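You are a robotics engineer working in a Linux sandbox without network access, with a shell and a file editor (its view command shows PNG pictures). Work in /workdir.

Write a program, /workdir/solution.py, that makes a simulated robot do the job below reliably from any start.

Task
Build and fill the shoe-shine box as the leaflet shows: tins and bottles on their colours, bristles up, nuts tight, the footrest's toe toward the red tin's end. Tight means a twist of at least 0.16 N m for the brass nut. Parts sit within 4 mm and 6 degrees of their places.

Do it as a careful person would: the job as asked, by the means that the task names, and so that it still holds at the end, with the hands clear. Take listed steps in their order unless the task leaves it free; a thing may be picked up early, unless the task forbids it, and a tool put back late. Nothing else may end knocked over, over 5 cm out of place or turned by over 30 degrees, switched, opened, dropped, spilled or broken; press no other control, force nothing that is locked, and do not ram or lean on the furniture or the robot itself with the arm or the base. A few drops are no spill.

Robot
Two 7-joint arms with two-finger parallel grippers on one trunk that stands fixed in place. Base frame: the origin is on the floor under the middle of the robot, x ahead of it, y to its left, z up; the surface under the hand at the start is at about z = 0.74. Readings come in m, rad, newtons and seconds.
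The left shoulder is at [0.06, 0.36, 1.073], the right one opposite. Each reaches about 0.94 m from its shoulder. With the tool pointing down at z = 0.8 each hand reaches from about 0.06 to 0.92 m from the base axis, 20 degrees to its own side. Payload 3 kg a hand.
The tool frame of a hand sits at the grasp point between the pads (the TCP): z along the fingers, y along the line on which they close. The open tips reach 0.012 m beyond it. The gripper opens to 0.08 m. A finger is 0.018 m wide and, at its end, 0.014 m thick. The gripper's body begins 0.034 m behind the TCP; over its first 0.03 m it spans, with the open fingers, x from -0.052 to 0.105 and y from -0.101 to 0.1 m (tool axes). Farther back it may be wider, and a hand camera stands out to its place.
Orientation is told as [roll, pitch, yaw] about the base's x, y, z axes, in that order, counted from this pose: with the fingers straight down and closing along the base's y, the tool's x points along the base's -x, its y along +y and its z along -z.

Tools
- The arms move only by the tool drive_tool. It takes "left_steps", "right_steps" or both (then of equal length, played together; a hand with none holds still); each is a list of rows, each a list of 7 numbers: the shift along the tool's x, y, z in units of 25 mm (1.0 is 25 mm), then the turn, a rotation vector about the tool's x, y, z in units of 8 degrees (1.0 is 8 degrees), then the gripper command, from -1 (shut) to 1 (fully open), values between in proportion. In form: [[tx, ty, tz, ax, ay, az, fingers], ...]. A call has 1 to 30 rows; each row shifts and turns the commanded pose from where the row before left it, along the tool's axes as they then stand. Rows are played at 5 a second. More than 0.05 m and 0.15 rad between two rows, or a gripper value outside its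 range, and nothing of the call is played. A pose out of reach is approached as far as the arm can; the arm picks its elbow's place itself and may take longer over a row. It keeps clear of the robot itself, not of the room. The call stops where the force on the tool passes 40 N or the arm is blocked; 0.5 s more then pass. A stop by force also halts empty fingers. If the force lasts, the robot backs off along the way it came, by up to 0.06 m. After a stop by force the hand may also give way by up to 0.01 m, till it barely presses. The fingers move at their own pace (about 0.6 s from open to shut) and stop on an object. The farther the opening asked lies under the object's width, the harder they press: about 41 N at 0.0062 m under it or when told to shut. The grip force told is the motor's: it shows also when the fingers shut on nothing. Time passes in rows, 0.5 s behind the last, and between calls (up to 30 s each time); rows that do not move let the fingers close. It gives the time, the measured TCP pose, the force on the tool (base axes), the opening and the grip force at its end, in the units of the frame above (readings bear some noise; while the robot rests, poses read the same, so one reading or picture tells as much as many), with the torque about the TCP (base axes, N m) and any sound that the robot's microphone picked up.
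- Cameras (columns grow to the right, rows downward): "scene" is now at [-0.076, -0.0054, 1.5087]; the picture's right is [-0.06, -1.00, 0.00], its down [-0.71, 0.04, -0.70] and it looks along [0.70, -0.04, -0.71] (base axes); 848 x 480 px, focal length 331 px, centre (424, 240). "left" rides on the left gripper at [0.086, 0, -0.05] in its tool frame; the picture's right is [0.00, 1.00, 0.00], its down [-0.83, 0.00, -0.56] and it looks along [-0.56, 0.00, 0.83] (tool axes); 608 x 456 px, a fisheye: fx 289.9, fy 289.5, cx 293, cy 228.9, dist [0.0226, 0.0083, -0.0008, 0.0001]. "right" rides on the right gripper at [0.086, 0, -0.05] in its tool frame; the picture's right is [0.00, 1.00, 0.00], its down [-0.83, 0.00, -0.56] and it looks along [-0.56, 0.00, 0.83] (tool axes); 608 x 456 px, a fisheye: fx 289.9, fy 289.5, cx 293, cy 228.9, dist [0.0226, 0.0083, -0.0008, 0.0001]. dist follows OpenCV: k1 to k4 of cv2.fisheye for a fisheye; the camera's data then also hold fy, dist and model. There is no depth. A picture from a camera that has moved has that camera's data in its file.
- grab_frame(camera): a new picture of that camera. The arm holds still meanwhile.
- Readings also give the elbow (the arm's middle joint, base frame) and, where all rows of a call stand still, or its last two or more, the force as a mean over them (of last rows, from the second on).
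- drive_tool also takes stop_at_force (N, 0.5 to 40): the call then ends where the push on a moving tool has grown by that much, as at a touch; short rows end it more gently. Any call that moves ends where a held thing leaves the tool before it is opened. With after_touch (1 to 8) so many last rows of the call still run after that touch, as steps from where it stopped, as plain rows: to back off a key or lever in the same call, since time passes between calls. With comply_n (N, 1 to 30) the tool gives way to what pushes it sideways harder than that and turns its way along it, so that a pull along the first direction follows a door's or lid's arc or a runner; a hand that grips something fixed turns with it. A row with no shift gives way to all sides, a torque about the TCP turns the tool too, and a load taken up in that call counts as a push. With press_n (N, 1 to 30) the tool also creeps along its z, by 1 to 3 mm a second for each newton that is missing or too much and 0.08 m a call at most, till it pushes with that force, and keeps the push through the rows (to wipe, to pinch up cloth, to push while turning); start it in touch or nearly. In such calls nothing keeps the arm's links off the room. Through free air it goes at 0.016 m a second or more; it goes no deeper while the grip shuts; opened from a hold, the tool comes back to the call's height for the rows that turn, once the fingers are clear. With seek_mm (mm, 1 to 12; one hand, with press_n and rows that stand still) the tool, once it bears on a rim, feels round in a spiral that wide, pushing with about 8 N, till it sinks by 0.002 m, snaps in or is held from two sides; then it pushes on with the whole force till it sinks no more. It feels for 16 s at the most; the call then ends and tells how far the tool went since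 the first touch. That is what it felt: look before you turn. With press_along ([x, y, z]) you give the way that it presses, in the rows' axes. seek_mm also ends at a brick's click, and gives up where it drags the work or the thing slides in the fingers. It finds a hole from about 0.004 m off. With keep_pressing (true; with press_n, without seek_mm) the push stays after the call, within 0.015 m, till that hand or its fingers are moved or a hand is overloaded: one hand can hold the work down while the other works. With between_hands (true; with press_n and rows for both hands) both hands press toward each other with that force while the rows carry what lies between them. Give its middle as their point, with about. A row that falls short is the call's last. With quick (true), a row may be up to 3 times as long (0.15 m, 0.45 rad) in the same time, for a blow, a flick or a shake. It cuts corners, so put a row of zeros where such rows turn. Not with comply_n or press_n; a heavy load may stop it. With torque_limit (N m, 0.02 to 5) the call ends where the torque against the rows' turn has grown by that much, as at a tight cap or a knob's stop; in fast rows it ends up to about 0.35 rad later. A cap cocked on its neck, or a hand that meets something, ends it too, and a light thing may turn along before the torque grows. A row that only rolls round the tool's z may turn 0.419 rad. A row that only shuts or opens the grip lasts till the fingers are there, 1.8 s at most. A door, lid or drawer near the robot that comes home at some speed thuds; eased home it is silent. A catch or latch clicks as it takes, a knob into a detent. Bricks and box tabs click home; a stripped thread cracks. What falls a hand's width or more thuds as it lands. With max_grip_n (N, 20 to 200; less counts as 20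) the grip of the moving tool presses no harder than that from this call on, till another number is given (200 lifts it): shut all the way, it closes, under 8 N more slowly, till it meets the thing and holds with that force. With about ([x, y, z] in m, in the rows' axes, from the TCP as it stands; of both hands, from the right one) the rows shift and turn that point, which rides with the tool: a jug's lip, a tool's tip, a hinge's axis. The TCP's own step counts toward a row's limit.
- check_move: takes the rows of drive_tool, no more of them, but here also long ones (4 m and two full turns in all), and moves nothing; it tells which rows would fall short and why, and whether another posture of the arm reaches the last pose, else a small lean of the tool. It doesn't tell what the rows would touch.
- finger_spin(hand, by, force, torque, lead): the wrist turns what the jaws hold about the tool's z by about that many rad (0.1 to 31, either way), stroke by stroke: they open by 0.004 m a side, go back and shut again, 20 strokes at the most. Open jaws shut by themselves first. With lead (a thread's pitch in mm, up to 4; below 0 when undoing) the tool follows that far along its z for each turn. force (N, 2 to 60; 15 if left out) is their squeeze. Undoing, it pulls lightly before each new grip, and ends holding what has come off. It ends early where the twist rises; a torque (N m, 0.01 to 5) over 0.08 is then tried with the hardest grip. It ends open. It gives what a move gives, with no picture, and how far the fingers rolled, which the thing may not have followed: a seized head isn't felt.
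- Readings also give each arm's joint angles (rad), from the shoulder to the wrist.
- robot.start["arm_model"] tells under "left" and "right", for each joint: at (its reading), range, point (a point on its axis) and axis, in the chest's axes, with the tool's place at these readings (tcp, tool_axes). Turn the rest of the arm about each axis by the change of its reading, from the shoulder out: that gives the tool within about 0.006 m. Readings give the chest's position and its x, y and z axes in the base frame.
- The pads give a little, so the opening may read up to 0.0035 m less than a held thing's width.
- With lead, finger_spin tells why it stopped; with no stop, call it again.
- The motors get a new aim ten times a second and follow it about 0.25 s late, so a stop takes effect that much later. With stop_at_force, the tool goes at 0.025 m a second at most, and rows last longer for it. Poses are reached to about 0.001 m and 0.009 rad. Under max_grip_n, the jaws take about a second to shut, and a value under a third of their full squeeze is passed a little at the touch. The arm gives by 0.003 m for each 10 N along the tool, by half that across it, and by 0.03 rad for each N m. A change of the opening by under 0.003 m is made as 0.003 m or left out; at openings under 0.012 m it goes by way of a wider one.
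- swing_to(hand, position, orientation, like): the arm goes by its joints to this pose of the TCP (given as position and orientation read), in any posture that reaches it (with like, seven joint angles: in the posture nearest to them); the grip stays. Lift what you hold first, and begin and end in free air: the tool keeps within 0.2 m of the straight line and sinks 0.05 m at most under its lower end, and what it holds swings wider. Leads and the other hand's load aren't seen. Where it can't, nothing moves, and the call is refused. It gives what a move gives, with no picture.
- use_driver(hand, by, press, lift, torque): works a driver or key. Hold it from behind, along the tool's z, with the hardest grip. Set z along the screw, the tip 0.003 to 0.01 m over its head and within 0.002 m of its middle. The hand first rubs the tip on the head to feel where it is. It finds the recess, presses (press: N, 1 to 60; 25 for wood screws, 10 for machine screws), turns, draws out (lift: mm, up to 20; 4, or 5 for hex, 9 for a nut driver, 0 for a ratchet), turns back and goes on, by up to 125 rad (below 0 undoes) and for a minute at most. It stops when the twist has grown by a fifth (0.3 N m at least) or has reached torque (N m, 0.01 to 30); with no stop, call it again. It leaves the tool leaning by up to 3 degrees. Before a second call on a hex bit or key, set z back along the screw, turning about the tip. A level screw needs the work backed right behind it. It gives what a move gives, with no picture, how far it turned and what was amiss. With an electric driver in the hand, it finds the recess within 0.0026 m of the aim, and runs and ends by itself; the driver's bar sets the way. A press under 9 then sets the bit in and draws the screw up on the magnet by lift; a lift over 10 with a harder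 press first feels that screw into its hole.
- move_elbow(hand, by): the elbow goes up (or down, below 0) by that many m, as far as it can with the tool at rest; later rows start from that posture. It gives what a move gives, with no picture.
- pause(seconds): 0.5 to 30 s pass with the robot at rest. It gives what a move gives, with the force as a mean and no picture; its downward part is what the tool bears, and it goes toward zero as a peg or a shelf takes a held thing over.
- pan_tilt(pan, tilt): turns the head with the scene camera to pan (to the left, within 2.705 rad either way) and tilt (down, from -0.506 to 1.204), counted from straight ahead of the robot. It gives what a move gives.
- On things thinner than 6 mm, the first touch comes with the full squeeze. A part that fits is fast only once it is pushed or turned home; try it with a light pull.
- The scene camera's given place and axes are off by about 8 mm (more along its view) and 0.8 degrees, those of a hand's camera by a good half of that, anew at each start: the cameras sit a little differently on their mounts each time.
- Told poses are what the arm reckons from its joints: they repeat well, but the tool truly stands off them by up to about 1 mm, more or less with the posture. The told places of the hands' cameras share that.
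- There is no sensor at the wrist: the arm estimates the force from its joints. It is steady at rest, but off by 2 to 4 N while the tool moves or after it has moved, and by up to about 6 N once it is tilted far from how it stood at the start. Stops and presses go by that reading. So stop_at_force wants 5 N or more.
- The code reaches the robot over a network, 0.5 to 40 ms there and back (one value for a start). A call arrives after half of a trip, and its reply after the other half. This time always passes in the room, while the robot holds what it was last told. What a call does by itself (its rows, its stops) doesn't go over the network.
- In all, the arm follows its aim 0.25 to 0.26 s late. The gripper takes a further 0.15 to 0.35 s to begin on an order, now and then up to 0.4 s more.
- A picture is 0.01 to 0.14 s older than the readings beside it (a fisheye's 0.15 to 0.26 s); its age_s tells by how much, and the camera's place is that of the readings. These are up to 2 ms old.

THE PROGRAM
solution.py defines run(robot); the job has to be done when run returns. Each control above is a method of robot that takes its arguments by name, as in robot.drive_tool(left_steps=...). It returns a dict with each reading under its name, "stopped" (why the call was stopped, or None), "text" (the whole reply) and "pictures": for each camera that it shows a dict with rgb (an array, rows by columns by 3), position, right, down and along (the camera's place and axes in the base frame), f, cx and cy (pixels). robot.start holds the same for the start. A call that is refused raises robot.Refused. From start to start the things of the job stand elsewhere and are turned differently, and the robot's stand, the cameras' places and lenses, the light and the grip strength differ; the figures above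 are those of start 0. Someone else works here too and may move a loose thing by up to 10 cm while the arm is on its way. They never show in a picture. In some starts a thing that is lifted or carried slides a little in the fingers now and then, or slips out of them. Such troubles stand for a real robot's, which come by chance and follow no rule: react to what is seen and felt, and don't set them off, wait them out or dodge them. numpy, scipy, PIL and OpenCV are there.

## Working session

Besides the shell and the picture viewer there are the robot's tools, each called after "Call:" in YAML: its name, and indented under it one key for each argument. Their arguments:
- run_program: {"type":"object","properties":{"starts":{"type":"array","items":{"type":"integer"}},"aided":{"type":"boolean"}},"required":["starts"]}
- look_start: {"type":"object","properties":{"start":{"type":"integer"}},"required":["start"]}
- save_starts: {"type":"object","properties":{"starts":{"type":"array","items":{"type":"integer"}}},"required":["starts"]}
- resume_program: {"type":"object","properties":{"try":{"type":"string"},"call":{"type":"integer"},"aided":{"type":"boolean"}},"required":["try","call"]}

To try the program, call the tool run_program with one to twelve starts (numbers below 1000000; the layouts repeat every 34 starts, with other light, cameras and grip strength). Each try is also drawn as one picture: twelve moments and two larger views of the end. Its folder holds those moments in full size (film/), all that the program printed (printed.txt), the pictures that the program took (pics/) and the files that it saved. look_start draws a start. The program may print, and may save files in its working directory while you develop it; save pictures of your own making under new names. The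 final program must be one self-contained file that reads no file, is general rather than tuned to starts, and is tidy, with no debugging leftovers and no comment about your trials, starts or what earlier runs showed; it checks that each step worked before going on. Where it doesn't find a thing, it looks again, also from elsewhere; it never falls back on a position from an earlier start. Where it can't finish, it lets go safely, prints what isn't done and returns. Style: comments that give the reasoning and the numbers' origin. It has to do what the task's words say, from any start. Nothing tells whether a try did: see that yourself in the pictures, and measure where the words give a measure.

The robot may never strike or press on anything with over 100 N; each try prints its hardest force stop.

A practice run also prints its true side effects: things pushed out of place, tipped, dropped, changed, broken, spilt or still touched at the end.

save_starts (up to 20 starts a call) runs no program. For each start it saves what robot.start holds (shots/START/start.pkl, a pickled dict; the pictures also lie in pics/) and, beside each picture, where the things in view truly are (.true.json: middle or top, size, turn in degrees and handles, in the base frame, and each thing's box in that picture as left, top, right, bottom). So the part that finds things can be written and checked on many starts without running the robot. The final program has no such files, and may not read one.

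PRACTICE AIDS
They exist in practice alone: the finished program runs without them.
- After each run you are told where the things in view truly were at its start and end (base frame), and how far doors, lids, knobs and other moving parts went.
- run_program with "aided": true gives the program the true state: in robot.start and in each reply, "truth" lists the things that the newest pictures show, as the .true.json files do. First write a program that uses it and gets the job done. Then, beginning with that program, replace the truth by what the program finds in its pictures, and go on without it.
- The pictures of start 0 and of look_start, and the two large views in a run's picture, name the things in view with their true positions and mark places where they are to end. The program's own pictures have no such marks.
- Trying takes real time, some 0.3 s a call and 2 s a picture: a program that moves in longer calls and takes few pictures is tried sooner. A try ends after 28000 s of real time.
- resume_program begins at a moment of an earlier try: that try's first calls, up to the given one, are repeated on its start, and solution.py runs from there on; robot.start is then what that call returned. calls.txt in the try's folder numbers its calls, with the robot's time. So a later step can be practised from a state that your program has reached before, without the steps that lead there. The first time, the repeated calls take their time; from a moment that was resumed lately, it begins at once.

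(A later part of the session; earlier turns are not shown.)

```bash
cd /workdir/dev; cat src/30_vision.py src/35_base.py src/40_world.py
```

```text
# ---------------------------------------------------------------------------
# Pictures, and fitting shapes to their edges
# ---------------------------------------------------------------------------

EDGES_KEPT = 5


class View:
    """One picture with its camera. mount is the correction of the camera's told place, gain that of its colours."""

    def __init__(self, picture, mount, in_front=(), gain=1.0):
        self.rgb, self.gain = picture['rgb'].astype(np.float32), gain
        self.told = frame(picture['position'])
        axes = np.stack([picture['right'], picture['down'], picture['along']], 1)
        self.told[:3, :3] = Rotation.from_matrix(axes).as_matrix()
        self.mount, self.in_front = mount, list(in_front)
        self.focal = np.array([picture['f'], picture.get('fy', picture['f'])])
        self.middle = np.array([picture['cx'], picture['cy']])
        self.fisheye = picture.get('dist')
        self.smooth = cv2.GaussianBlur(self.rgb, (0, 0), 0.7)
        self.slopes = [cv2.Sobel(self.smooth, cv2.CV_32F, *axis, scale=1 / 8) for axis in ((1, 0), (0, 1))]

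    @property
    def pose(self):
        return self.told @ self.mount

    def evidence(self):
        return evidence_of(self)

    def rebase(self, axes):
        """Expresses the view in new axes, which are given in the old ones."""
        self.told = inverse(axes) @ self.told
        self.in_front = [(shape, inverse(axes) @ pose) for shape, pose in self.in_front]

    def pixels(self, local):
        """Pixels of points given in the camera's axes."""
        if self.fisheye is None:
            return local[..., :2] / np.maximum(local[..., 2:], 1e-6) * self.focal + self.middle
        radius = np.hypot(local[..., 0], local[..., 1]) + 1e-12
        angle = np.arctan2(radius, local[..., 2])
        k, square = self.fisheye, angle * angle
        bent = angle * (1 + square * (k[0] + square * (k[1] + square * (k[2] + square * k[3]))))
        return local[..., :2] * (bent / radius)[..., None] * self.focal + self.middle

    def project(self, points):
        return self.pixels(carry(inverse(self.pose), points))

    def rays(self, pixels):
        """The directions in which these pixels of a fisheye look."""
        angles = np.linspace(0, 1.5, 100)
        bent = self.pixels(np.c_[np.sin(angles), 0 * angles, np.cos(angles)])[:, 0]
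        flat = (pixels - self.middle) / self.focal
        angle = np.interp(np.linalg.norm(flat, axis=-1), (bent - self.middle[0]) / self.focal[0], angles)[..., None]
        return np.concatenate([unit(flat) * np.sin(angle), np.cos(angle)], -1) @ self.pose[:3, :3].T

    def shows(self, pixels):
        """The fisheye's picture is black beyond 1.1 focal lengths from its middle."""
        rows, columns = self.rgb.shape[:2]
        inside = (pixels >= 3).all(-1) & (pixels[..., 0] < columns - 4) & (pixels[..., 1] < rows - 4)
        if self.fisheye is not None:
            inside &= np.linalg.norm((pixels - self.middle) / self.focal, axis=-1) < 1.07
        return inside

    def clear(self, points, others=()):
        """Which points are in the picture and hidden neither by a hand nor by one of the others."""
        clear = self.shows(self.project(points))
        for (shape, pose), grow in [(o, 2.5 * MM) for o in self.in_front] + [(o, 0.0) for o in others]:
            back = inverse(pose)
            eye, local = carry(back, self.pose[:3, 3]), carry(back, points[clear])
            clear[clear] = ~shape.hides(local + 1.5 * MM * unit(eye - local), eye, grow)
        return clear

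    def edges_across(self, pixels, normals, reach):
        """The clearest edges on a line across each pixel: how far off (px), how clear (0 to 1)."""
        steps = np.arange(-reach - 1, reach + 1.01, 0.5)
        line = pixels[:, None] + normals[:, None] * steps[:, None]
        du, dv = (sample(slope, line) for slope in self.slopes)
        nu, nv = normals[:, None, :1], normals[:, None, 1:]
        across = np.linalg.norm(du * nu + dv * nv, axis=2)
        along = np.linalg.norm(dv * nu - du * nv, axis=2)
        before, here, after = across[:, :-2], across[:, 1:-1], across[:, 2:]
        peak = (here > before) & (here >= after)
        offsets = steps[1:-1] + 0.25 * (after - before) / np.where(peak, 2 * here - before - after, 1) * peak
        # An edge counts by its contrast, so that one in the shade counts too. The grain reaches
        # about 2 grey levels per px; an edge that runs at a slant to the outline is another one.
        brightness = np.linalg.norm(sample(self.smooth, line[:, 1:-1]), axis=2)
        contrast = np.maximum(here - 1.5 * along[:, 1:-1] - 1.5, 0) * peak / (brightness + 40)
        best = np.argsort(-contrast, axis=1)[:, :EDGES_KEPT]
        contrast = np.take_along_axis(contrast, best, 1)
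        return np.take_along_axis(offsets, best, 1), contrast / (contrast + 0.04)


def sample(image, pixels):
    """Bilinear samples at a 2-D array of pixels."""
    return cv2.remap(image, pixels.astype(np.float32), None, cv2.INTER_LINEAR, borderMode=cv2.BORDER_REPLICATE)


def tints(rgb):
    """Brightness and two colour differences as logarithms, so that a colour cast only shifts them."""
    r, g, b = np.moveaxis(np.log(rgb + 15.0), -1, 0)
    return np.stack([g, 2 * (r - g), 2 * (g - b)], -1).astype(np.float32)


class Sighting:
    """The outline that a shape at a pose should show in a view, and the edges found near it."""

    def __init__(self, view, shape, pose, others, reach):
        self.view = view
        local = inverse(view.pose) @ pose
        points, directions, silhouette = shape.outline(inverse(local)[:3, 3])
        pixels = view.pixels(carry(local, points))
        ahead = view.pixels(carry(local, points + 0.5 * MM * directions)) - pixels
        # An edge point stands for as much of the outline as it covers in the picture, 4 px at most.
        length = np.linalg.norm(ahead, axis=1) * EDGE_STEP / (0.5 * MM)
        keep = view.clear(carry(pose, points), others) & (length > 0.7)
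        self.points, self.pixels, self.silhouette = points[keep], pixels[keep], silhouette[keep]
        self.normals = unit(ahead[keep])[:, ::-1] * (1, -1)
        self.weights = np.minimum(length[keep] / 4, 1)
        self.offsets, self.clarity = np.zeros((2, 0, EDGES_KEPT))
        if keep.any():
            self.offsets, self.clarity = view.edges_across(self.pixels, self.normals, reach)

    def moved(self, local):
        """How far (px) each point lies across the outline with the shape at this pose before the camera."""
        return np.sum((self.view.pixels(carry(local, self.points)) - self.pixels) * self.normals, 1)


def fit(seen, spreads, others=(), wide=False):
    """Finds the numbers x for which shapes match the edges in their views.

    seen lists (view, shape, place): place(x) is the shape's pose for that view. spreads tells how
    far each number may be from 0. Every outline point is drawn to the edges near it by their
    clarity and nearness; "near" shrinks to 0.7 px, so stray edges drop out. That finds its way from
    about 5 px off; a wide fit starts from the best of many guesses and finds it from 16 px.
    Returns x and the share of the outline that lies on edges.
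    """
    spreads = np.asarray(spreads, float)
    backs = [inverse(view.pose) for view, _, _ in seen]
    x = np.zeros(len(spreads))
    for near, reach in ((1.8, 16), (1.8, 6), (1.1, 4), (0.7, 3)) if wide else ((2.5, 7), (1.3, 4), (0.7, 3)):
        sightings = [Sighting(view, shape, place(x * spreads), others, reach) for view, shape, place in seen]

        def moved(x):
            return np.concatenate([s.moved(back @ place(x * spreads)) for s, back, (_, _, place) in zip(sightings, backs, seen)])

        offsets = np.vstack([s.offsets for s in sightings])
        clarity = np.vstack([s.clarity for s in sightings])
        # Neighbouring points share their errors, so about four of them count as one measurement.
        weights = np.concatenate([s.weights for s in sightings]) / 4
        if weights.sum() < 2:
            return np.zeros(len(x)), 0.0
        slopes = np.stack([moved(x + 0.01 * step) / 0.01 for step in np.eye(len(x))], 1)

        def pulls(change, near):
            return clarity * np.exp(-0.5 * ((offsets - (slopes @ change)[:, None]) / near) ** 2)

        change = np.zeros(len(x))
        if reach > 10:
            guesses = np.random.default_rng(0).normal(size=(2000, len(x))) * np.linspace(0, 1.7, 2000)[:, None] ** 0.5
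            change = max(guesses, key=lambda guess: weights @ np.log(pulls(guess, near).sum(1) + 0.25) - guess @ guess / 2)
        for _ in range(12):
            pull = pulls(change, near)
            pull *= (weights / near ** 2 / (pull.sum(1) + 0.25))[:, None]
            normal = slopes.T @ (slopes * pull.sum(1)[:, None]) + np.eye(len(x))
            change = np.linalg.solve(normal, slopes.T @ (pull * offsets).sum(1) - x)
        x = x + change
    return x * spreads, np.average(pulls(change, 1.0).max(1), weights=weights)


def fitted(views, shape, pose, spreads, others=(), wide=False, pivot=None):
    """A shape's pose as the views show it, and its support.

    spreads are three shifts (mm) and three turns (degrees) in the axes of pivot, or about the shape's centre.
    A seventh lets the first view misjudge the distance by that many mm: from close by, a rounded rim
    makes a part look a few percent smaller than its shape.
    """
    centre = carry(pose, shape.centre)
    pivot = frame(centre) if pivot is None else pivot
    local, sight = inverse(pivot) @ pose, unit(centre - views[0].pose[:3, 3])

    def place(x):
        return pivot @ frame(x[:3], x[3:6]) @ local

    seen = [(view, shape, place) for view in views]
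    if len(spreads) > 6:
        seen[0] = (views[0], shape, lambda x: frame(sight * x[6]) @ place(x))
    x, support = fit(seen, np.multiply(spreads, ([MM] * 3 + [DEG] * 3 + [MM])[:len(spreads)]), others, wide)
    return place(x), support


def tracked(views, shape, guesses, usual, rare, others, pivot=None):
    """Like fitted, for a shape that as a rule stays within usual of the first guess, but now and then strays farther.

    A far pose has to put five more measurements on edges than the near one; chance gives up to three.
    """
    near = fitted(views, shape, guesses[0], usual, others, False, pivot)

    def gain(found):
        measurements = sum(Sighting(view, shape, found[0], others, 3).weights.sum() for view in views) / 4
        return 5 if found is near else (found[1] - near[1]) * measurements

    return max([near] + [fitted(views, shape, guess, rare, others, True, pivot) for guess in guesses], key=gain)
# ---------------------------------------------------------------------------
# Finding the base, and with it the true places of the cameras
# ---------------------------------------------------------------------------


def level_grid(pose, x_range, y_range, cell):
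    """Points on the x-y plane of a pose: rows run along x, columns along y."""
    x, y = np.meshgrid(np.arange(*x_range, cell), np.arange(*y_range, cell), indexing='ij')
    return carry(pose, np.stack([x, y, np.zeros_like(x)], -1))


def match_base(view, guess, reach, yaws, cell):
    """Slides a drawing of the empty base over the view, flattened onto the guessed plane.

    Returns the correlation and the pose at the best match.
    """
    half = np.array([110, 160]) * MM
    plan = level_grid(np.eye(4), (-half[0], half[0]), (-half[1], half[1]), cell)
    drawing = np.tile(BOARD_COLOUR.astype(float), plan.shape[:2] + (1,))
    for solid in BASE.solids:
        if solid.colour:
            drawing[solid.depth(plan + UP * solid.corners[:, 2].max()) > -1e-6] = COLOURS[solid.colour][-3]
    best = (-1.0, guess)
    for yaw in yaws:
        plane = guess @ turn(z=yaw)
        grid = level_grid(plane, *[(-h - reach, h + reach) for h in half], cell)
        flat = tints(sample(view.smooth, view.project(grid)))
        clear = view.clear(grid.reshape(-1, 3)).reshape(grid.shape[:2])
        flat[~clear] = flat[clear].mean(0) if clear.any() else 0
        _, score, _, (column, row) = cv2.minMaxLoc(cv2.matchTemplate(flat, tints(drawing), cv2.TM_CCOEFF_NORMED))
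        best = max(best, (score, plane @ shift(row * cell - reach, column * cell - reach)), key=lambda found: found[0])
    return best


def calibrate(views, guess):
    """Finds the base's pose and corrects the camera's mount, from views at several turns of one hand.

    An error of the mount turns with the hand while the base stays, which tells the two apart.
    Returns the pose and the share of the base's outline that lies on edges.
    """
    mount = views[0].mount
    spreads = np.r_[[20 * MM] * 3, 0.3 * DEG, 0.3 * DEG, 5 * DEG, [5 * MM] * 3, [0.5 * DEG] * 3]

    def placer(view, base):
        # Moving the camera by a step looks like moving the base by the opposite step.
        camera = view.pose
        return lambda x: camera @ inverse(frame(x[6:9], x[9:12])) @ inverse(camera) @ nudged(base, x[:3], x[3:6])

    # First each view by itself, then the numbers that put the discs where most views showed them.
    marks = np.array([[x * MM, y * MM, 0] for x, y in SEATS.values()])
    alone = []
    for view in views:
        _, rough = match_base(view, guess, 50 * MM, np.array([-4, 0, 4]) * DEG, 2 * MM)
        pose, support = fitted([view], BASE, rough, (4, 4, 5, 1, 1, 1), wide=True)
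        if support > 0.25:
            alone.append((view, placer(view, guess), view.project(carry(pose, marks))))
    if len(alone) < 3:
        return guess, 0.0
    x = spreads * least_squares(
        lambda x: np.concatenate([x] + [(view.project(carry(place(x * spreads), marks)) - pixels).ravel()
                                        for view, place, pixels in alone]), np.zeros(12), loss='soft_l1').x
    base = nudged(guess, x[:3], x[3:6])
    mount[:] = mount @ frame(x[6:9], x[9:12])
    x, support = fit([(view, BASE, placer(view, base)) for view in views], spreads / 3)
    mount[:] = mount @ frame(x[6:9], x[9:12])
    return nudged(base, x[:3], x[3:6]), support
# ---------------------------------------------------------------------------
# What stands where
# ---------------------------------------------------------------------------

BOARD_Z, TABLE_Z = -14 * MM, -26 * MM   # the work board that the kit lies on, and the table
WORK_BOARD = Shape(block(-205, 134, -440, 440, -26, -14, 'beech'))
LEAFLET = Shape(Solid(oblong(0, 186, -210, 210), oblong(145, 148, -210, 210), 0, 265, 'white'))

# The racks are part of the work board. Each is given by the pose of the part that stands in it.
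ALONG_Y = turn(z=90 * DEG)
RACKS = [(kind, shift(x * MM, y * MM, z * MM) @ ALONG_Y) for kind, x, y, z in (
    ('divider', -165, 300, -14), ('side board', -115, 300, -14), ('side board', -65, 300, -14),
    ('end board', 5, 255, -14), ('end board', 90, 355, -14), ('bridge', -160, 0, -4))]
SOCKETS = shift(0, -340 * MM, 0) @ turn(z=-90 * DEG)
FITTINGS = Shape(
    *[block(x - 10, x + 10, y + end * reach - 7, y + end * reach + 7, -14, 2) for end in (-1, 1) for x, y, reach in
      ((-165, 300, 97), (-115, 300, 97), (-65, 300, 97), (5, 255, 50), (90, 355, 50))],
    *[block(-186, -134, end * 80 - 5, end * 80 + 5, -14, 4) for end in (-1, 1)],
    *[rod(8.5, -14, 0, None, 0, y) for y in (-310, -370)],
    *[rod(4, -14, -2, None, -165, y) for y in (-345, -400)])
BIN = Shape(block(20, 260, 470, 660, -26, 110))


def ground(points):
    """The height of the base, the work board or the table under each point."""
    x, y = points[..., 0], points[..., 1]
    on_base = (abs(x) < BASE.high[0]) & (abs(y) < BASE.high[1])
    on_board = (x > WORK_BOARD.low[0]) & (x < WORK_BOARD.high[0]) & (abs(y) < WORK_BOARD.high[1])
    return np.where(on_base, 0.0, np.where(on_board, BOARD_Z, TABLE_Z))


def rested(shape, pose):
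    """The pose, raised if it sinks into the ground."""
    corners = carry(pose, shape.corners)
    return shift(z=max(0.0, (ground(corners) - corners[:, 2]).max())) @ pose


class Thing:
    """A part or a fixture. pose is None while it is lost; place is where it sits in the box, once it does."""

    def __init__(self, kind, pose=None, shape=None):
        self.kind, self.pose, self.place = kind, pose, None
        self.shape = shape or SHAPES[kind]
        self.last_seen = None
        self.clear = True   # it looked as it should when it was found
        self.sure = False   # confirmed from close by and from several sides

    @property
    def centre(self):
        return carry(self.pose, self.shape.centre)

    def lose(self):
        self.last_seen, self.pose, self.place, self.sure = self.centre, None, None, False


class Obstacles:
    """Points on everything that stands above the ground, and the tool poses at which something went wrong before."""

    def __init__(self, things, failures):
        self.failures = failures
        points = np.vstack([carry(t.pose, t.shape.points) for t in things if t.pose is not None] +
                           [WORK_BOARD.edges[:, :3]])
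        # The flat tops of base and board are left to ground(), which is exact and quicker.
        flat = (abs(points[:, 2] - ground(points)) < MM) & (abs(ground(points + 6 * MM) - ground(points - 6 * MM)) < MM)
        self.points = points[~flat & (points[:, 2] > TABLE_Z)].astype(np.float32)

    def clearance(self, pose, blocks, enough=12 * MM, standing=False):
        """The least distance, up to enough, between these blocks at a pose and anything else (but the ground, if they stand on it)."""
        corners = carry(pose, blocks[:, CORNERS])
        least = enough if standing else min(enough, (corners[..., 2] - ground(corners)).min())
        low, high = corners.min((0, 1)) - enough, corners.max((0, 1)) + enough
        near = self.points[self.points[:, 2] > low[2]]
        near = near[((near > low) & (near < high)).all(1)]
        return min(least, block_distance(carry(inverse(pose), near), blocks))


CORNERS = np.array([(x, y, z) for x in (0, 1) for y in (2, 3) for z in (4, 5)])


def block_distance(points, blocks):
    if len(points) == 0:
        return np.inf
    outside = [np.maximum(blocks[:, 2 * k, None] - points[:, k], points[:, k] - blocks[:, 2 * k + 1, None]) for k in range(3)]
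    return np.maximum(np.maximum(outside[0], outside[1]), outside[2]).min()


def padded_hand(opening):
    """The hand's blocks in metres. Parts far from the fingers stray more when the hand is a little turned."""
    pads = np.array([0.5] * 6 + [3, 3, 4, 4, 8, 12])
    return (hand_blocks(opening) + pads[:, None] * (-1, 1, -1, 1, -1, 1)) * MM


def bounding_block(shape):
    return np.stack([shape.low, shape.high], 1).reshape(1, 6)
```

```bash
cd /workdir/dev; cat src/45_find.py src/47_scene.py
```

```text
# ---------------------------------------------------------------------------
# Searching pictures for things whose place is not known
# ---------------------------------------------------------------------------

CELL, TILE = 4 * MM, 24   # the search grid, and the cells along a side of the tiles that it is done in
SLANTS = 8                # edges are told apart by their direction in steps of 22.5 degrees
MATERIALS = [name for name in COLOURS if name not in ('board', 'table')]


def colour_evidence(rgb, heights):
    """For each material, from -1 to 1: how much better it explains these colours than the ground behind them does."""
    seen = tints(rgb)

    def density(name, spread):
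        misses = (seen[..., None, :] - tints(np.array(COLOURS[name]))) / np.float32(spread)
        return np.exp(-0.5 * np.sum(misses * misses, -1)).mean(-1) / np.prod(spread)

    # The spreads are those measured on the parts, and on the evenly coloured board and table. The
    # cap keeps a part that has the ground's own colour from counting as absent.
    parts = {name: density(name, (0.28, 0.11, 0.15)) for name in MATERIALS}
    behind = np.select([heights > BOARD_Z, heights > TABLE_Z], [parts['walnut'], density('board', (0.18, 0.045, 0.07))],
                       density('table', (0.15, 0.04, 0.05)))
    background = np.minimum(0.6 * behind, 45) + 0.3 * np.mean(list(parts.values()), 0)
    return np.stack([np.tanh(0.5 * np.log((parts[name] + 0.5) / (background + 2))) for name in MATERIALS])


def evidence_of(view):
    """Maps at half the picture's size: one for edges of each slant, then one for each material. 0 where the hand hides."""
    du, dv = view.slopes
    brightness = np.linalg.norm(view.smooth, axis=2)
    maps = []
    for angle in np.arange(SLANTS) * np.pi / SLANTS:
        c, s = np.float32(np.cos(angle)), np.float32(np.sin(angle))
        along, across = np.linalg.norm(du * c + dv * s, axis=2), np.linalg.norm(dv * c - du * s, axis=2)
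        contrast = np.maximum(across - 1.5 * along - 1.5, 0) / (brightness + 40)
        # Edges are widened to half a grid cell either way, and count less amid print or bristles.
        clarity = cv2.dilate(contrast / (contrast + 0.04), np.ones((3, 3)))[::2, ::2]
        maps.append(2 * (clarity - 0.7 * cv2.GaussianBlur(clarity, (0, 0), 6) - 0.12))
    eye, rays = view.pose[:3, 3], view.rays(2.0 * np.moveaxis(np.indices(maps[0].shape)[::-1], 0, -1))
    heights = ground(eye + rays * (BOARD_Z - eye[2]) / np.minimum(rays[..., 2:], -0.1))
    maps = np.concatenate([maps, 0.6 * colour_evidence(view.smooth[::2, ::2] * view.gain, heights)]).astype(np.float32)
    clear = view.clear(eye + 0.3 * rays[::2, ::2].reshape(-1, 3)).reshape(rays[::2, ::2].shape[:2])
    return maps * cv2.erode(np.kron(clear, np.ones((2, 2), np.float32)), np.ones((3, 3)), borderValue=0)


def even_directions(count):
    z, angle = 1 - (2 * np.arange(count) + 1) / count, np.arange(count) * np.pi * (3 - np.sqrt(5))
    return np.c_[np.sqrt(1 - z * z)[:, None] * np.c_[np.cos(angle), np.sin(angle)], z]


SIGHTS = even_directions(160)


@functools.cache
def marks_of(shape, sight):
    """What a shape shows from one of the SIGHTS: 48 points on edges and 24 on faces, each with its direction and its map."""
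    eye = shape.centre + 0.3 * SIGHTS[sight]

    def some(weights, count):
        return np.searchsorted(np.cumsum(weights), (np.arange(count) + 0.5) / count * np.sum(weights))

    points, directions, silhouette = shape.outline(eye)
    edges = some(np.linalg.norm(np.cross(directions, SIGHTS[sight]), axis=1) * (1 + silhouette), 48)
    spots, colours = shape.faces(eye)
    faces = some(np.ones(len(spots)), 24)
    return np.vstack([np.c_[points[edges] - shape.centre, directions[edges], np.full(48, -1)],
                      np.c_[spots[faces] - shape.centre, np.zeros((24, 3)), [SLANTS + MATERIALS.index(c) for c in colours[faces]]]])


def sweep(views, shape, stances, region, levels, count):
    """Tries a shape in each stance on each cell of a region (x0, x1, y0, y1). Returns the best few poses.

    A stance is a pose with the shape's centre over the origin and its lowest point at height 0.
    levels(points) gives the heights on which it may stand there.
    """
    steps = (np.arange(TILE) - (TILE - 1) / 2) * CELL
    cells = np.array([(x, y, 0) for x in steps for y in steps])
    # Nine knots of a tile are projected exactly, its cells by a parabola through them.
    knots = np.array([(x, y, 0) for x in (-1, 0, 1) for y in (-1, 0, 1)]) * steps[-1]
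    t = steps / steps[-1]
    blend = np.kron(*[np.array([t * (t - 1) / 2, 1 - t * t, t * (t + 1) / 2], np.float32)] * 2)
    turns, centres = stances[:, :3, :3], stances[:, :3, :3] @ shape.centre + stances[:, :3, 3]
    x0, x1, y0, y1 = region
    found = []
    for x, y in itertools.product(*[np.arange(low, high, TILE * CELL) - steps[0] for low, high in ((x0, x1), (y0, y1))]):
        for level in levels(1.3 * knots + (x, y, 0)):
            middle = np.array([x, y, level])
            scores, seen = np.zeros((len(stances), len(cells)), np.float32), np.zeros(len(cells))
            for view in views:
                rows = view.evidence.shape[1]
                shown = sample(view.evidence[0], view.project(cells + middle + centres[0])[None] / 2)[0] != 0
                if shown.mean() < 0.05:
                    continue
                sights = np.argmax((view.pose[:3, 3] - middle - centres[0]) @ turns @ SIGHTS.T, 1)
                marks = np.array([marks_of(shape, sight) for sight in sights])
                points = marks[..., :3] @ turns.transpose(0, 2, 1) + (centres + middle)[:, None]
                pixels = view.project(points[:, :, None] + knots) / 2
                ahead = view.project(points + MM * marks[..., 3:6] @ turns.transpose(0, 2, 1)) / 2 - pixels[:, :, 4]
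                slant = np.round(np.arctan2(ahead[..., 1], ahead[..., 0]) * SLANTS / np.pi) % SLANTS
                top = rows * np.where(marks[..., 6] < 0, slant, marks[..., 6]).astype(np.float32).reshape(-1, 1)
                u, v = (pixels[..., axis].astype(np.float32).reshape(-1, 9) @ blend for axis in (0, 1))
                values = cv2.remap(np.vstack(view.evidence), u, np.clip(v, 0, rows - 1, out=v) + top, cv2.INTER_NEAREST)
                scores += values.reshape(len(stances), -1, len(cells)).mean(1)
                seen += shown
            best = scores.max(0) / (seen + 1) * ((cells[:, 0] + x < x1) & (cells[:, 1] + y < y1))
            peaks = np.flatnonzero((best == maximum_filter(best.reshape(TILE, TILE), 5).ravel()) & (best > 0))
            found += [(best[k], frame(cells[k] + middle) @ stances[scores[:, k].argmax()]) for k in peaks]
    chosen = []
    for _, pose in sorted(found, key=lambda peak: -peak[0]):
        if len(chosen) < count and all(np.linalg.norm(carry(pose - other, shape.centre)) > 10 * MM for other in chosen):
            chosen.append(pose)
    return chosen


def stances_of(shape, lean, yaws):
    poses = np.array([turn(z=yaw) @ lean @ frame(-shape.centre) for yaw in yaws])
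    return shift(z=-carry(poses[0], shape.corners)[:, 2].min()) @ poses


def likeness(views, shape, pose, others):
    """How well a shape at a pose explains the views, and how much of it they show (1 for all of it in one view).

    A part that is there gives 0.4 to 0.9, bare ground about 0.
    """
    total = shown = 0.0
    for view in views:
        spots, colours = shape.faces(carry(inverse(pose), view.pose[:3, 3]))
        spots = carry(pose, spots)
        clear = view.clear(spots, others)
        sighting = Sighting(view, shape, pose, others, 3)
        if clear.any() and sighting.weights.sum() > 6:
            edges = np.average((sighting.clarity * np.exp(-0.5 * sighting.offsets ** 2)).max(1), weights=sighting.weights)
            u, v = np.round(view.project(spots[clear]) / 2).astype(int).T
            colour = view.evidence[[SLANTS + MATERIALS.index(name) for name in colours[clear]], v, u].mean()
            total, shown = total + clear.mean() * (edges + 0.7 * colour), shown + clear.mean()
    return total / (shown + 0.1), shown
# ---------------------------------------------------------------------------
# The scene: what the pictures have shown of every part
# ---------------------------------------------------------------------------

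# Likeness from which a part counts as plainly seen and as found, and under which it is in doubt and gone.
CLEAR, FOUND, DOUBTFUL, GONE = 0.5, 0.36, 0.2, 0.08

# How a part may lie about, as turns about its x axis in degrees: upright, over the work board's
# edge or against the leaflet, on its side, upside down. The footrest tips over its row of pegs.
# The rarer a stance is, the more it has to beat the others by in likeness.
LEANS = {'tin': {0: 0, 24: 0.06, 90: 0.2, 180: 0.28}, 'nut': {0: 0, 24: 0.08, 90: 0.1, 180: 0.1},
         'bottle': {0: 0, 32: 0.05, 55: 0.05, 90: 0}, 'dauber': {0: 0, 40: 0.05, 70: 0.05, 94: 0},
         'brush': {0: 0, 22: 0.06, 90: 0.08, 180: 0.1}, 'footrest': {0: 0, 52: 0, -52: 0, 180: 0.08},
         'bridge': {0: 0, 90: 0.05, 180: 0}, 'divider': {0: 0, 45: 0.05, 90: 0}, 'board': {0: 0, 45: 0.05, 90: 0}}


def is_round(kind):
    return kind.split()[-1] in ('tin', 'bottle', 'dauber', 'nut')


def is_long(kind):
    return SHAPES[kind].radius > 60 * MM


def around(point, reach):
    return point[0] - reach, point[0] + reach, point[1] - reach, point[1] + reach


def within(point, region):
    return region[0] < point[0] < region[1] and region[2] < point[1] < region[3]


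def is_level(pose):
    return tilt(pose) < 2 * DEG


class Scene:
    def __init__(self):
        self.base = Thing('base', np.eye(4), BASE)
        self.leaflet = Thing('leaflet', None, LEAFLET)
        self.fixtures = [self.base, self.leaflet, Thing('fittings', np.eye(4), FITTINGS), Thing('bin', np.eye(4), BIN)]
        self.things = [Thing(kind) for kind in (*SEATS, 'nut', 'nut', 'footrest')] + [Thing(*rack) for rack in RACKS]
        self.steps = leaflet_steps()
        self.places = [place for step in self.steps for place in step]
        self.failures = []

    def obstacles(self, *without):
        return Obstacles([t for t in self.fixtures + self.things if t not in without], self.failures)

    def others(self, *without):
        """What may hide a part."""
        return [(t.shape, t.pose) for t in [self.base, *self.things] if t.pose is not None and t not in without]

    @property
    def lost(self):
        return [t for t in self.things if t.pose is None]

    def find_leaflet(self, views):
        """The leaflet stands behind the box, facing the robot. Returns whether it was found."""

        def best(poses):
            return max([fitted(views, LEAFLET, pose, (3, 6, 1, 0.1, 0.1, 1), self.others()) for pose in poses],
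                       key=lambda found: found[1], default=(None, 0))

        stances = stances_of(LEAFLET, np.eye(4), np.arange(-14, 15) * DEG)
        pose, support = best(sweep(views, LEAFLET, stances, (0.21, 0.33, -0.09, 0.09), lambda points: [TABLE_Z], 8))
        if pose is not None:
            # Its long foot fixes all but the place along that line, which only its two sides show.
            pose, support = best([pose @ shift(y=y) for y in np.arange(-0.24, 0.24, 10 * MM)])
        self.leaflet.pose = pose
        return support > 0.4

    def base_in(self, views):
        """The base's pose as the views show it, or None. It is loose and slides under a few newtons."""
        old = self.base.pose
        level = frame(old[:3, 3] * (1, 1, 0), (0, 0, heading(old[:, 0])))
        pose, support = tracked(views, BASE, [level], (1, 1, 0.7, 0.12, 0.12, 0.2), (4, 4, 0.7, 0.12, 0.12, 1), self.others(self.base))
        return pose if support > 0.2 else None

    def track_base(self, views):
        """Moves the base, with all that is in it, to where the views show it. Returns whether they do."""
        pose = self.base_in(views)
        if pose is not None:
            for thing in self.things:
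                if thing.place:
                    thing.pose = pose @ inverse(self.base.pose) @ thing.pose
            self.base.pose = pose
        return pose is not None

    def fit_held(self, thing, tool, views):
        """Corrects the pose of a thing between the pads, by the hand's own view and, if there is one, one from the side.

        It can only slide and swing in the plane of the pads, the tool's x-z plane.
        """
        others, swings = self.others(thing), (0, 7, -7, 15, -15, 25, -25) if len(views) > 1 else (0,)
        guesses = [tool @ turn(y=swing * DEG) @ inverse(tool) @ thing.pose for swing in swings]
        rough, _ = tracked(views[-1:], thing.shape, guesses, (1, 0.3, 1, 0.2, 0.7, 0.2), (6, 0.3, 6, 0.2, 4, 0.2), others, tool)
        thing.pose, support = fitted(views, thing.shape, rough, (1, 0.4, 1, 0.4, 0.7, 0.6, 3), others, False, tool)
        return support

    def refit(self, thing, views, wide=False):
        """Corrects a part's pose by the views. Returns its likeness, or None if they show too little of it."""
        others = self.others(thing)
        if thing.place:
            spreads = (1.2, 1.2, 1, 0.7, 0.7, 0.7)
        else:
            spreads = (3, 3, 0.7, 0.3, 0.3, 2) if is_level(thing.pose) else (3, 3, 2, 4, 4, 4)
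        pose, _ = fitted(views, thing.shape, thing.pose, spreads, others, wide)
        score, shown = likeness(views, thing.shape, pose, others)
        if shown < 0.4:
            return None
        if is_round(thing.kind):
            # No picture tells a round part's roll, so it keeps the one that its grasp was planned for.
            pose = pose @ turn(z=-heading((inverse(thing.pose) @ pose)[:2, 0]))
        if score > DOUBTFUL:
            thing.pose = rested(thing.shape, pose)
        return score

    def misfit(self, shape, pose, without):
        """How far (m) a pose sinks into something, or floats above everything."""
        points = carry(pose, shape.points)
        inner = carry(pose, shape.skin[:, :3] - 1.5 * MM * shape.skin[:, 3:])
        depth = (ground(points) - points[:, 2]).max()
        touch = depth
        for other in self.fixtures + self.things:
            if other.pose is not None and other is not without:
                if np.linalg.norm(other.centre - carry(pose, shape.centre)) < shape.radius + other.shape.radius:
                    back = inverse(other.pose)
                    # Two like parts at one pose only touch with their skins, so the room that they share counts too.
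                    into = max(other.shape.depth(carry(back, points)).max(),
                               50 * MM * np.mean(other.shape.depth(carry(back, inner)) > 0) - 5 * MM)
                    # Pins, sockets and racks reach into the parts that they hold.
                    depth, touch = max(depth, into * (other.kind != 'fittings')), max(touch, into)
        return max(depth, -touch)

    def sightings(self, thing, views, region):
        """Poses in a region that look like this part, each with the rarity of its stance."""
        shape, others = thing.shape, self.others(thing)
        # What falls into the filled box comes to lie on the parts there.
        heaps = [0.012, 0.024, 0.036, 0.048] if any(t.place for t in self.things) else []
        heaps += [t.pose[2, 3] + BRIDGE_HEIGHT * MM for t in self.things if t.place and t.kind == 'bridge']
        # Holders keep a part at heights that the sweep does not try.
        held = [pose for kind, pose in RACKS if kind == thing.kind] + [
            shift(z=share * place.mouth) @ place.goal(self) for place in self.places for share in (0, 0.5) if place.kind == thing.kind]

        def levels(points):
            heights = np.unique(ground(points))
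            return [*heights, *heaps] if heights.max() == 0 else heights

        for lean, rarity in LEANS[thing.kind.split()[-1]].items():
            # The far end of a part moves by 7 mm from one stance to the next.
            radius = shape.radius * (abs(np.sin(lean * DEG)) if is_round(thing.kind) else 1)
            yaws = np.linspace(0, 2 * np.pi, max(1, int(2 * np.pi * radius / (7 * MM))), endpoint=False)
            poses = sweep(views, shape, stances_of(shape, turn(x=lean * DEG), yaws), region, levels, 4)
            for pose in poses + held * (lean == 0):
                spreads = (3, 3, 3, 7, 7, 4) if lean else (3, 3, 1.2, 0.3, 0.3, 4)
                yield fitted(views, shape, pose, spreads, others)[0], rarity

    def search(self, things, views, region):
        """Gives lost parts the poses that explain the views best, the clearest first."""

        def merit(thing, pose, rarity):
            score, shown = likeness(views, thing.shape, pose, self.others(thing))
            # Up to 3 mm of misfit are within the errors. One view alone does not tell a part's height.
            return score - rarity - 0.04 * max(self.misfit(thing.shape, pose, thing) / MM - 3, 0) - 0.3 * max(1.5 - shown, 0)

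        poses = {}
        for thing in things:
            if thing.kind not in poses:
                poses[thing.kind] = list(self.sightings(thing, views, region))
        queue = [[merit(thing, *found), thing, *found] for thing in things for found in poses[thing.kind]]
        while queue := sorted((entry for entry in queue if entry[1].pose is None and entry[0] > FOUND), key=lambda entry: -entry[0]):
            score, thing, pose, rarity = queue[0]
            # Parts found meanwhile may have taken its room.
            queue[0][0] = merit(thing, pose, rarity)
            if queue[0][0] > score - 0.01:
                thing.pose, thing.clear = rested(thing.shape, pose), score > CLEAR

    def update(self, views, region):
        """Checks what is known of a region against the views, and searches it for what is missing."""
        self.track_base(views)
        unclear = []
        for thing in self.things:
            if thing.pose is None or not within(thing.centre, region):
                continue
            if thing.place and thing.sure:
                # It was felt and seen to sit, so only plain absence counts. A tin cannot topple
                # out of its ring, and in the box's shade it hardly shows against the base.
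                score, shown = likeness(views, thing.shape, thing.pose, self.others(thing))
                if score < GONE and shown > 1.2 and 'tin' not in thing.kind:
                    thing.lose()
                continue
            score = self.refit(thing, views, wide=not thing.place)
            if score is not None and score < (GONE if thing.place else CLEAR):
                unclear += [(thing, thing.pose)] * bool(score > DOUBTFUL)
                thing.lose()
        self.search(self.lost, views, region)
        for thing, pose in unclear:
            if thing.pose is None and self.misfit(thing.shape, pose, thing) < 5 * MM:
                thing.pose = pose
        self.take_stock()

    def take_stock(self):
        """Notes which parts sit in their places."""
        for place in self.places:
            sitting = [t for t in self.things if t.kind == place.kind and t.pose is not None and place.holds(self, t)]
            for thing in self.things:
                if thing.place is place or thing in sitting[:1]:
                    thing.place = place if thing in sitting[:1] else None
```

```bash
cd /workdir/dev; cat src/50_arm.py; cat src/65_places.py
```

```text
# ---------------------------------------------------------------------------
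# The arms. Outside this class every pose is in the box's axes. Each arm has
# its own pose of the box, which takes up that arm's errors of about 1 mm.
# ---------------------------------------------------------------------------

DOWN = np.diag([-1.0, 1.0, -1.0, 1.0])   # the tool at orientation [0, 0, 0]
FULL_OPENING = 80 * MM
STRETCH = 0.713      # shoulder to wrist; the straight arm has 0.719 m
TWIST = 156 * DEG    # the last joint goes 164 degrees either way from its middle
BALLS = np.array([0.07, 0.115, 0.09, 0.1, 0.11, 0.12, 0.13])   # radii round the fingers, the hand at any twist, the forearm
HIGH = 0.36          # from this height a held end board swings clear of the finished box
ELBOW_UP = [0.0, -0.2, 0.0, 2.3, 0.0, 1.0, 0.0]   # joint angles of a hand that points down before its shoulder
SHORT = 'it fell short of its aim'


class Trouble(Exception):
    """A step did not go as planned. The job looks again and tries anew."""


def across(v, axis):
    return v - axis * np.sum(v * axis, -1, keepdims=True)


class Arm:
    def __init__(self, robot, side):
        self.robot, self.side, self.sign = robot, side, 1 if side == 'left' else -1
        self.other = None
        self.reading = robot.start
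        self.box = np.eye(4)
        self.mount, self.gain = np.eye(4), 1.0
        self.told_aim = self.told
        self.opening = FULL_OPENING
        self.load = self.hold = None   # the thing in the fingers, and its pose in the tool's axes

    def read(self, name):
        return self.reading[f'{self.side}_{name}']

    @property
    def told(self):
        return frame(self.read('position'), Rotation.from_euler('xyz', self.read('orientation')).as_rotvec()) @ DOWN

    @property
    def pose(self):
        return inverse(self.box) @ self.told

    @property
    def aim(self):
        return inverse(self.box) @ self.told_aim

    @property
    def gap(self):
        return self.read('finger_gap')

    @property
    def shoulder(self):
        return carry(inverse(self.box), (0.06, 0.36 * self.sign, 1.073))

    @property
    def park(self):
        """High on the arm's own side, out of the other arm's way and of the head camera's view."""
        return inverse(self.box) @ shift(0.42, 0.42 * self.sign, 1.08) @ DOWN

    @property
    def is_parked(self):
        return apart(self.pose, self.park)[0] < 20 * MM

    @property
    def twist(self):
        """The last joint's turn: 0 with the camera toward the arm. Its range has its middle at 45 degrees toward the other arm."""
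        return self.sign * self.read('joint angles')[6]

    def posture(self, poses):
        """For tool poses, with the elbow up: the distance from shoulder to wrist, the twist, and the wrist's bend.

        By the arm's model the wrist lies 0.207 m behind the TCP and 0.088 m beside the tool's axis. Upper arm and
        forearm are 0.327 and 0.393 m long, and the forearm's axis dips 12 degrees more than the line between its ends.
        """
        x, z = poses[..., :3, 0], poses[..., :3, 2]
        out = poses[..., :3, 3] - 0.207 * z - self.shoulder
        wrist = out - 0.088 * unit(across(out, z))
        stretch = np.linalg.norm(wrist, axis=-1, keepdims=True)
        dip = (np.arccos(np.clip((stretch ** 2 + 0.393 ** 2 - 0.327 ** 2) / (2 * 0.393 * stretch), -1, 1))
               + 12 * DEG - np.arcsin(wrist[..., 2:] / stretch))
        level = unit(across(wrist, UP))
        bend = np.arcsin(np.sum(z * (-level * np.sin(dip) - UP * np.cos(dip)), -1))
        # When the tool leans sideways, the elbow takes about a third of that on itself and the wrist the rest.
        side = across(0.7 * (level * np.cos(dip) - UP * np.sin(dip)) + 0.3 * unit(out), z)
        twist = np.arctan2(np.sum(np.cross(side, x) * z, -1), -np.sum(side * x, -1))
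        middle = -45 * DEG * self.sign
        return stretch[..., 0], middle + wrapped(twist - middle), bend

    def effort(self, poses):
        """How awkward tool poses are for this arm; infinite where it cannot take them.

        A wrist that is nearly straight flips over at the least lean to a side, and then hangs at its joints' ends.
        """
        stretch, twist, bend = self.posture(poses)
        off_middle = abs(twist + 45 * DEG * self.sign)
        lean = np.arccos(np.clip(-poses[..., 2, 2], -1, 1))
        effort = ((np.maximum(stretch - 0.67, 0) / 0.03) ** 2 + (off_middle / (135 * DEG)) ** 6 + (lean / (50 * DEG)) ** 2
                  + (np.maximum(25 * DEG - bend, 0) / (17 * DEG)) ** 2)
        possible = (stretch < STRETCH) & (off_middle < TWIST) & (lean < 62 * DEG) & (bend > -15 * DEG)
        possible[possible] = self.room(poses[possible], self.other.park[None]) > 0
        return np.where(possible, effort, np.inf)

    def balls(self, poses):
        """For tool poses, the middles of BALLS. The elbow is taken to stand over the middle between shoulder and wrist."""
        tcp, z = poses[..., :3, 3], poses[..., :3, 2]
        wrist = tcp - 0.207 * z
        forearm = (self.shoulder - wrist) / 2 + 0.2 * UP
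        return np.stack([tcp - 0.01 * z, tcp - 0.08 * z] + [wrist + share * forearm for share in np.linspace(0, 1, 5)], -2)

    def room(self, poses, other_poses):
        """For each tool pose, the least distance to the other arm at any of its poses."""
        gaps = np.linalg.norm(self.balls(poses)[:, None, :, None] - self.other.balls(other_poses)[:, None], axis=-1)
        return (gaps - BALLS - BALLS[:, None]).min((1, 2, 3))

    def within_reach(self, pose):
        """The pose, drawn toward the shoulder as far as needed."""
        for _ in range(4):
            excess = self.posture(pose)[0] - STRETCH
            if excess > 0:
                pose = frame(unit((self.shoulder - pose[:3, 3]) * (1, 1, 0)) * (excess + 0.2 * MM)) @ pose
        return pose

    def row(self, a, b):
        step = inverse(a) @ b
        fingers = np.clip(2 * self.opening / FULL_OPENING - 1, -1, 1)
        return [float(v) for v in (*step[:3, 3] / (25 * MM), *rotation_vector(step) / (8 * DEG), fingers)]

    def call(self, tool, **arguments):
        try:
            self.reading = getattr(self.robot, tool)(**arguments)
        except self.robot.Refused as refusal:
            raise Trouble(f'{tool} was refused: {refusal}') from refusal
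        if self.load:
            self.load.pose = self.pose @ self.hold
        return self.reading

    def drive(self, poses, step=35 * MM, swing=7.5 * DEG, **options):
        """Goes through the poses in rows no longer than step and swing. Returns why it stopped, or None."""
        path = [self.told_aim]
        for goal in poses:
            goal = self.box @ goal
            distance, angle = apart(path[-1], goal)
            count = max(1, int(np.ceil(max(distance / step, angle / swing) - 1e-6)))
            path += [between(path[-1], goal, (k + 1) / count) for k in range(count)]
        rows = [self.row(a, b) for a, b in zip(path, path[1:])]
        for part in np.array_split(np.arange(len(rows)), int(np.ceil(len(rows) / 30))):
            stopped = self.call('drive_tool', **{f'{self.side}_steps': [rows[k] for k in part]}, **options)['stopped']
            # The robot counts rows on from its own aim, not from where the tool stands. That aim is
            # the path's end as long as the arm followed; otherwise the tool's place is the best guess.
            self.told_aim = path[part[-1] + 1]
            distance, angle = apart(self.told, self.told_aim)
            if stopped or distance > 5 * MM or angle > 2 * DEG:
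                self.told_aim = self.told
            if stopped or distance > 12 * MM or angle > 5 * DEG:
                return stopped or SHORT
        return None

    def move(self, poses, **options):
        """A move through free air, which has to arrive."""
        stopped = self.drive(poses, **options)
        if stopped:
            raise Trouble(f'the {self.side} arm was stopped: {stopped}')

    def raise_elbow(self):
        """The elbow stays wherever leaning moves have left it. It is put back up once it has swung 30 degrees aside."""
        side = carry(turn(z=self.twist), (0.088, 0, -0.207))
        line = unit(carry(self.pose, side) - self.shoulder)
        elbow = carry(inverse(self.box), self.read('elbow')) - self.shoulder
        if unit(across(elbow, line)) @ unit(across(UP, line)) < np.cos(30 * DEG):
            self.call('move_elbow', hand=self.side, by=0.3)

    def unwind(self):
        """Parks the arm from any posture, by its joints."""
        for _ in range(12):
            # With a joint at its end, each call plays only one row.
            if self.pose[2, 3] < HIGH - 12 * MM:
                self.drive([self.within_reach(shift(z=HIGH - self.aim[2, 3]) @ self.aim)], stop_at_force=20)
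        over = self.box @ shift(z=HIGH - self.park[2, 3]) @ self.park
        stopped = self.call('swing_to', hand=self.side, position=over[:3, 3].tolist(), orientation=[0, 0, 0], like=ELBOW_UP)['stopped']
        self.told_aim = self.told
        if stopped:
            raise Trouble(f'the {self.side} arm was stopped: {stopped}')
        self.move([self.park])

    def settle(self, goal, within=0.35 * MM):
        """Brings the tool to a pose more exactly than a plain move does. Returns whether it got near.

        The arm leaves out changes under about 1 mm or half a degree, so it is led off by 3 mm and
        1.5 degrees, toward its shoulder, and comes back in one row, until it lands well.
        """
        off = nudged(goal, np.array([-3, 3 * self.sign, 3]) * MM, np.array([-1.5 * self.sign, -1.5, 1.5]) * DEG)
        for attempt in range(7):
            self.told_aim = between(self.told_aim, self.told, 1 / (1 + attempt) if attempt < 2 else 0.35)
            self.move([off] * 3 + [goal])
            miss = self.pose @ inverse(goal)
            if (np.linalg.norm(self.pose[:2, 3] - goal[:2, 3]) < within
                    and np.linalg.norm(rotation_vector(miss)) < within / 0.1):
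                break
        return apart(self.pose, goal)[0] < 3 * MM

    def grip(self, opening):
        self.opening = float(np.clip(opening, 0, FULL_OPENING))
        self.drive([self.aim] * 2)

    def back_off(self):
        """Draws the open fingers off a thing, slowly as long as they are beside it."""
        self.move([self.aim @ shift(z=-25 * MM)], step=8 * MM)
        self.move([self.aim @ shift(z=-35 * MM)])

    def look(self):
        # The picture is up to 0.26 s older than the readings, so the arm has to have stood for that long.
        self.call('pause', seconds=0.5)
        picture = self.robot.grab_frame(camera=self.side)['pictures'][self.side]
        view = View(picture, self.mount, [(hand_shape(round(self.gap / MM)), self.told)], self.gain)
        view.rebase(self.box)
        return view
# ---------------------------------------------------------------------------
# The leaflet's steps
# ---------------------------------------------------------------------------


class Place:
    """Where a part belongs. mouth is the height over its seat at which the part first meets its holder."""

    def __init__(self, kind, x, y, z, yaw, mouth):
        self.kind, self.mouth = kind, mouth * MM
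        self.seat = shift(x * MM, y * MM, z * MM) @ turn(z=yaw * DEG)
        self.tries = 0
        self.tight = False

    def filler(self, scene):
        return next((thing for thing in scene.things if thing.place is self), None)

    def is_done(self, scene):
        return self.filler(scene) is not None and (self.tight or self.kind != 'nut')

    def goal(self, scene):
        """The part's pose there. Boards have about 1 mm of play, so what goes on them follows them as they stand."""
        nominal = scene.base.pose @ self.seat
        placed = [t for t in scene.things if t.place]
        studs = [carry(t.pose, (0, 0, STUD_TOP * MM)) for t in placed if t.kind == 'end board']
        bridges = [t.pose for t in placed if t.kind == 'bridge']
        if self.kind == 'bridge' and len(studs) == 2:
            middle, along = np.mean(studs, 0), studs[0] - studs[1]
        elif self.kind == 'nut' and len(studs) == 2:
            middle, along = min(studs, key=lambda stud: np.linalg.norm(stud - nominal[:3, 3])), nominal[:3, 0]
        elif self.kind == 'footrest' and bridges:
            middle, along = bridges[0][:3, 3], bridges[0][:3, 0]
        else:
            return nominal
        return frame((*middle[:2], nominal[2, 3]), (0, 0, heading(along * np.sign(along @ nominal[:3, 0]))))

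    def holds(self, scene, thing):
        """Whether a part sits here. The holders keep a seated part within 3 mm; the job allows 4 mm and 6 degrees."""
        off = inverse(self.goal(scene)) @ thing.pose
        if self.kind == 'nut' and not self.tight:
            # A nut is in place as soon as it is on its stud, however far up.
            off[2, 3] -= np.clip(off[2, 3], 0, self.mouth - 4 * MM)
        skew = tilt(off) if is_round(self.kind) else min(apart(off @ like, np.eye(4))[1] for like in SYMMETRIES[self.kind])
        return np.linalg.norm(off[:3, 3]) < 3.8 * MM and skew < 5 * DEG


def leaflet_steps():
    """The places, step by step. Within a step the order is free; the far side comes first, while it is easy to reach."""

    def seats(*kinds):
        return [Place(kind, *SEATS[kind], 0, 90, FRAME_HEIGHT) for kind in kinds]

    deck = END_HEIGHT + BRIDGE_HEIGHT
    return [seats('red tin', 'brown tin', 'black tin'),
            seats('brush', 'dauber', 'blue bottle', 'white bottle'),
            [Place('divider', 0, 0, 0, 90, FORK_HEIGHT)],
            [Place('side board', x, 0, 0, 90, POST_HEIGHT) for x in (76, -76)],
            [Place('end board', 0, y, 0, 0, POST_HEIGHT) for y in (-STUD_Y, STUD_Y)],
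            [Place('bridge', 0, 0, END_HEIGHT, 90, STUD_TOP - END_HEIGHT)],
            [Place('nut', 0, y, deck, 0, STUD_TOP - deck) for y in (-STUD_Y, STUD_Y)],
            # The toe points to the red tin's end.
            [Place('footrest', 0, 0, deck, 90 * np.sign(SEATS['red tin'][1]), PEG_LENGTH)]]


def choose_leg(arms, scene, places):
    """The next carry toward filling one of these places: (place, thing, leg)."""
    for place in places:
        goal = place.goal(scene)
        parts = [t for t in scene.things if t.kind == place.kind and not t.place and t.pose is not None]
        plans = [(t, plan_carry(arms, scene.obstacles(t), t, place, goal)) for t in parts]
        plans = [(t, leg) for t, leg in plans if leg]
        if plans:
            return place, *min(plans, key=lambda plan: plan[1].cost + 4 * (plan[1].place is None))
    # Hemmed in or in the way: a loose neighbour that bars the hand is put aside first.
    loose = [t for t in scene.things if not t.place and t.pose is not None]
    for place, thing, other in itertools.product(places, loose, loose):
        goal = place.goal(scene)
        near = min(np.linalg.norm(other.centre - point) for point in (thing.centre, goal[:3, 3])) < other.shape.radius + 0.13
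        if thing.kind == place.kind and other is not thing and near and plan_carry(
                arms, scene.obstacles(thing, other), thing, place, goal):
            obstacles = scene.obstacles(other)
            start = Station(arms, obstacles, other.kind, other.pose)
            for pose in resting_poses(obstacles, other, other.pose, False)[::-1]:
                if apart(pose, other.pose)[0] > 30 * MM and (leg := plan_leg(start, Station(arms, obstacles, other.kind, pose))):
                    return place, other, leg
    return places[0], None, None
```

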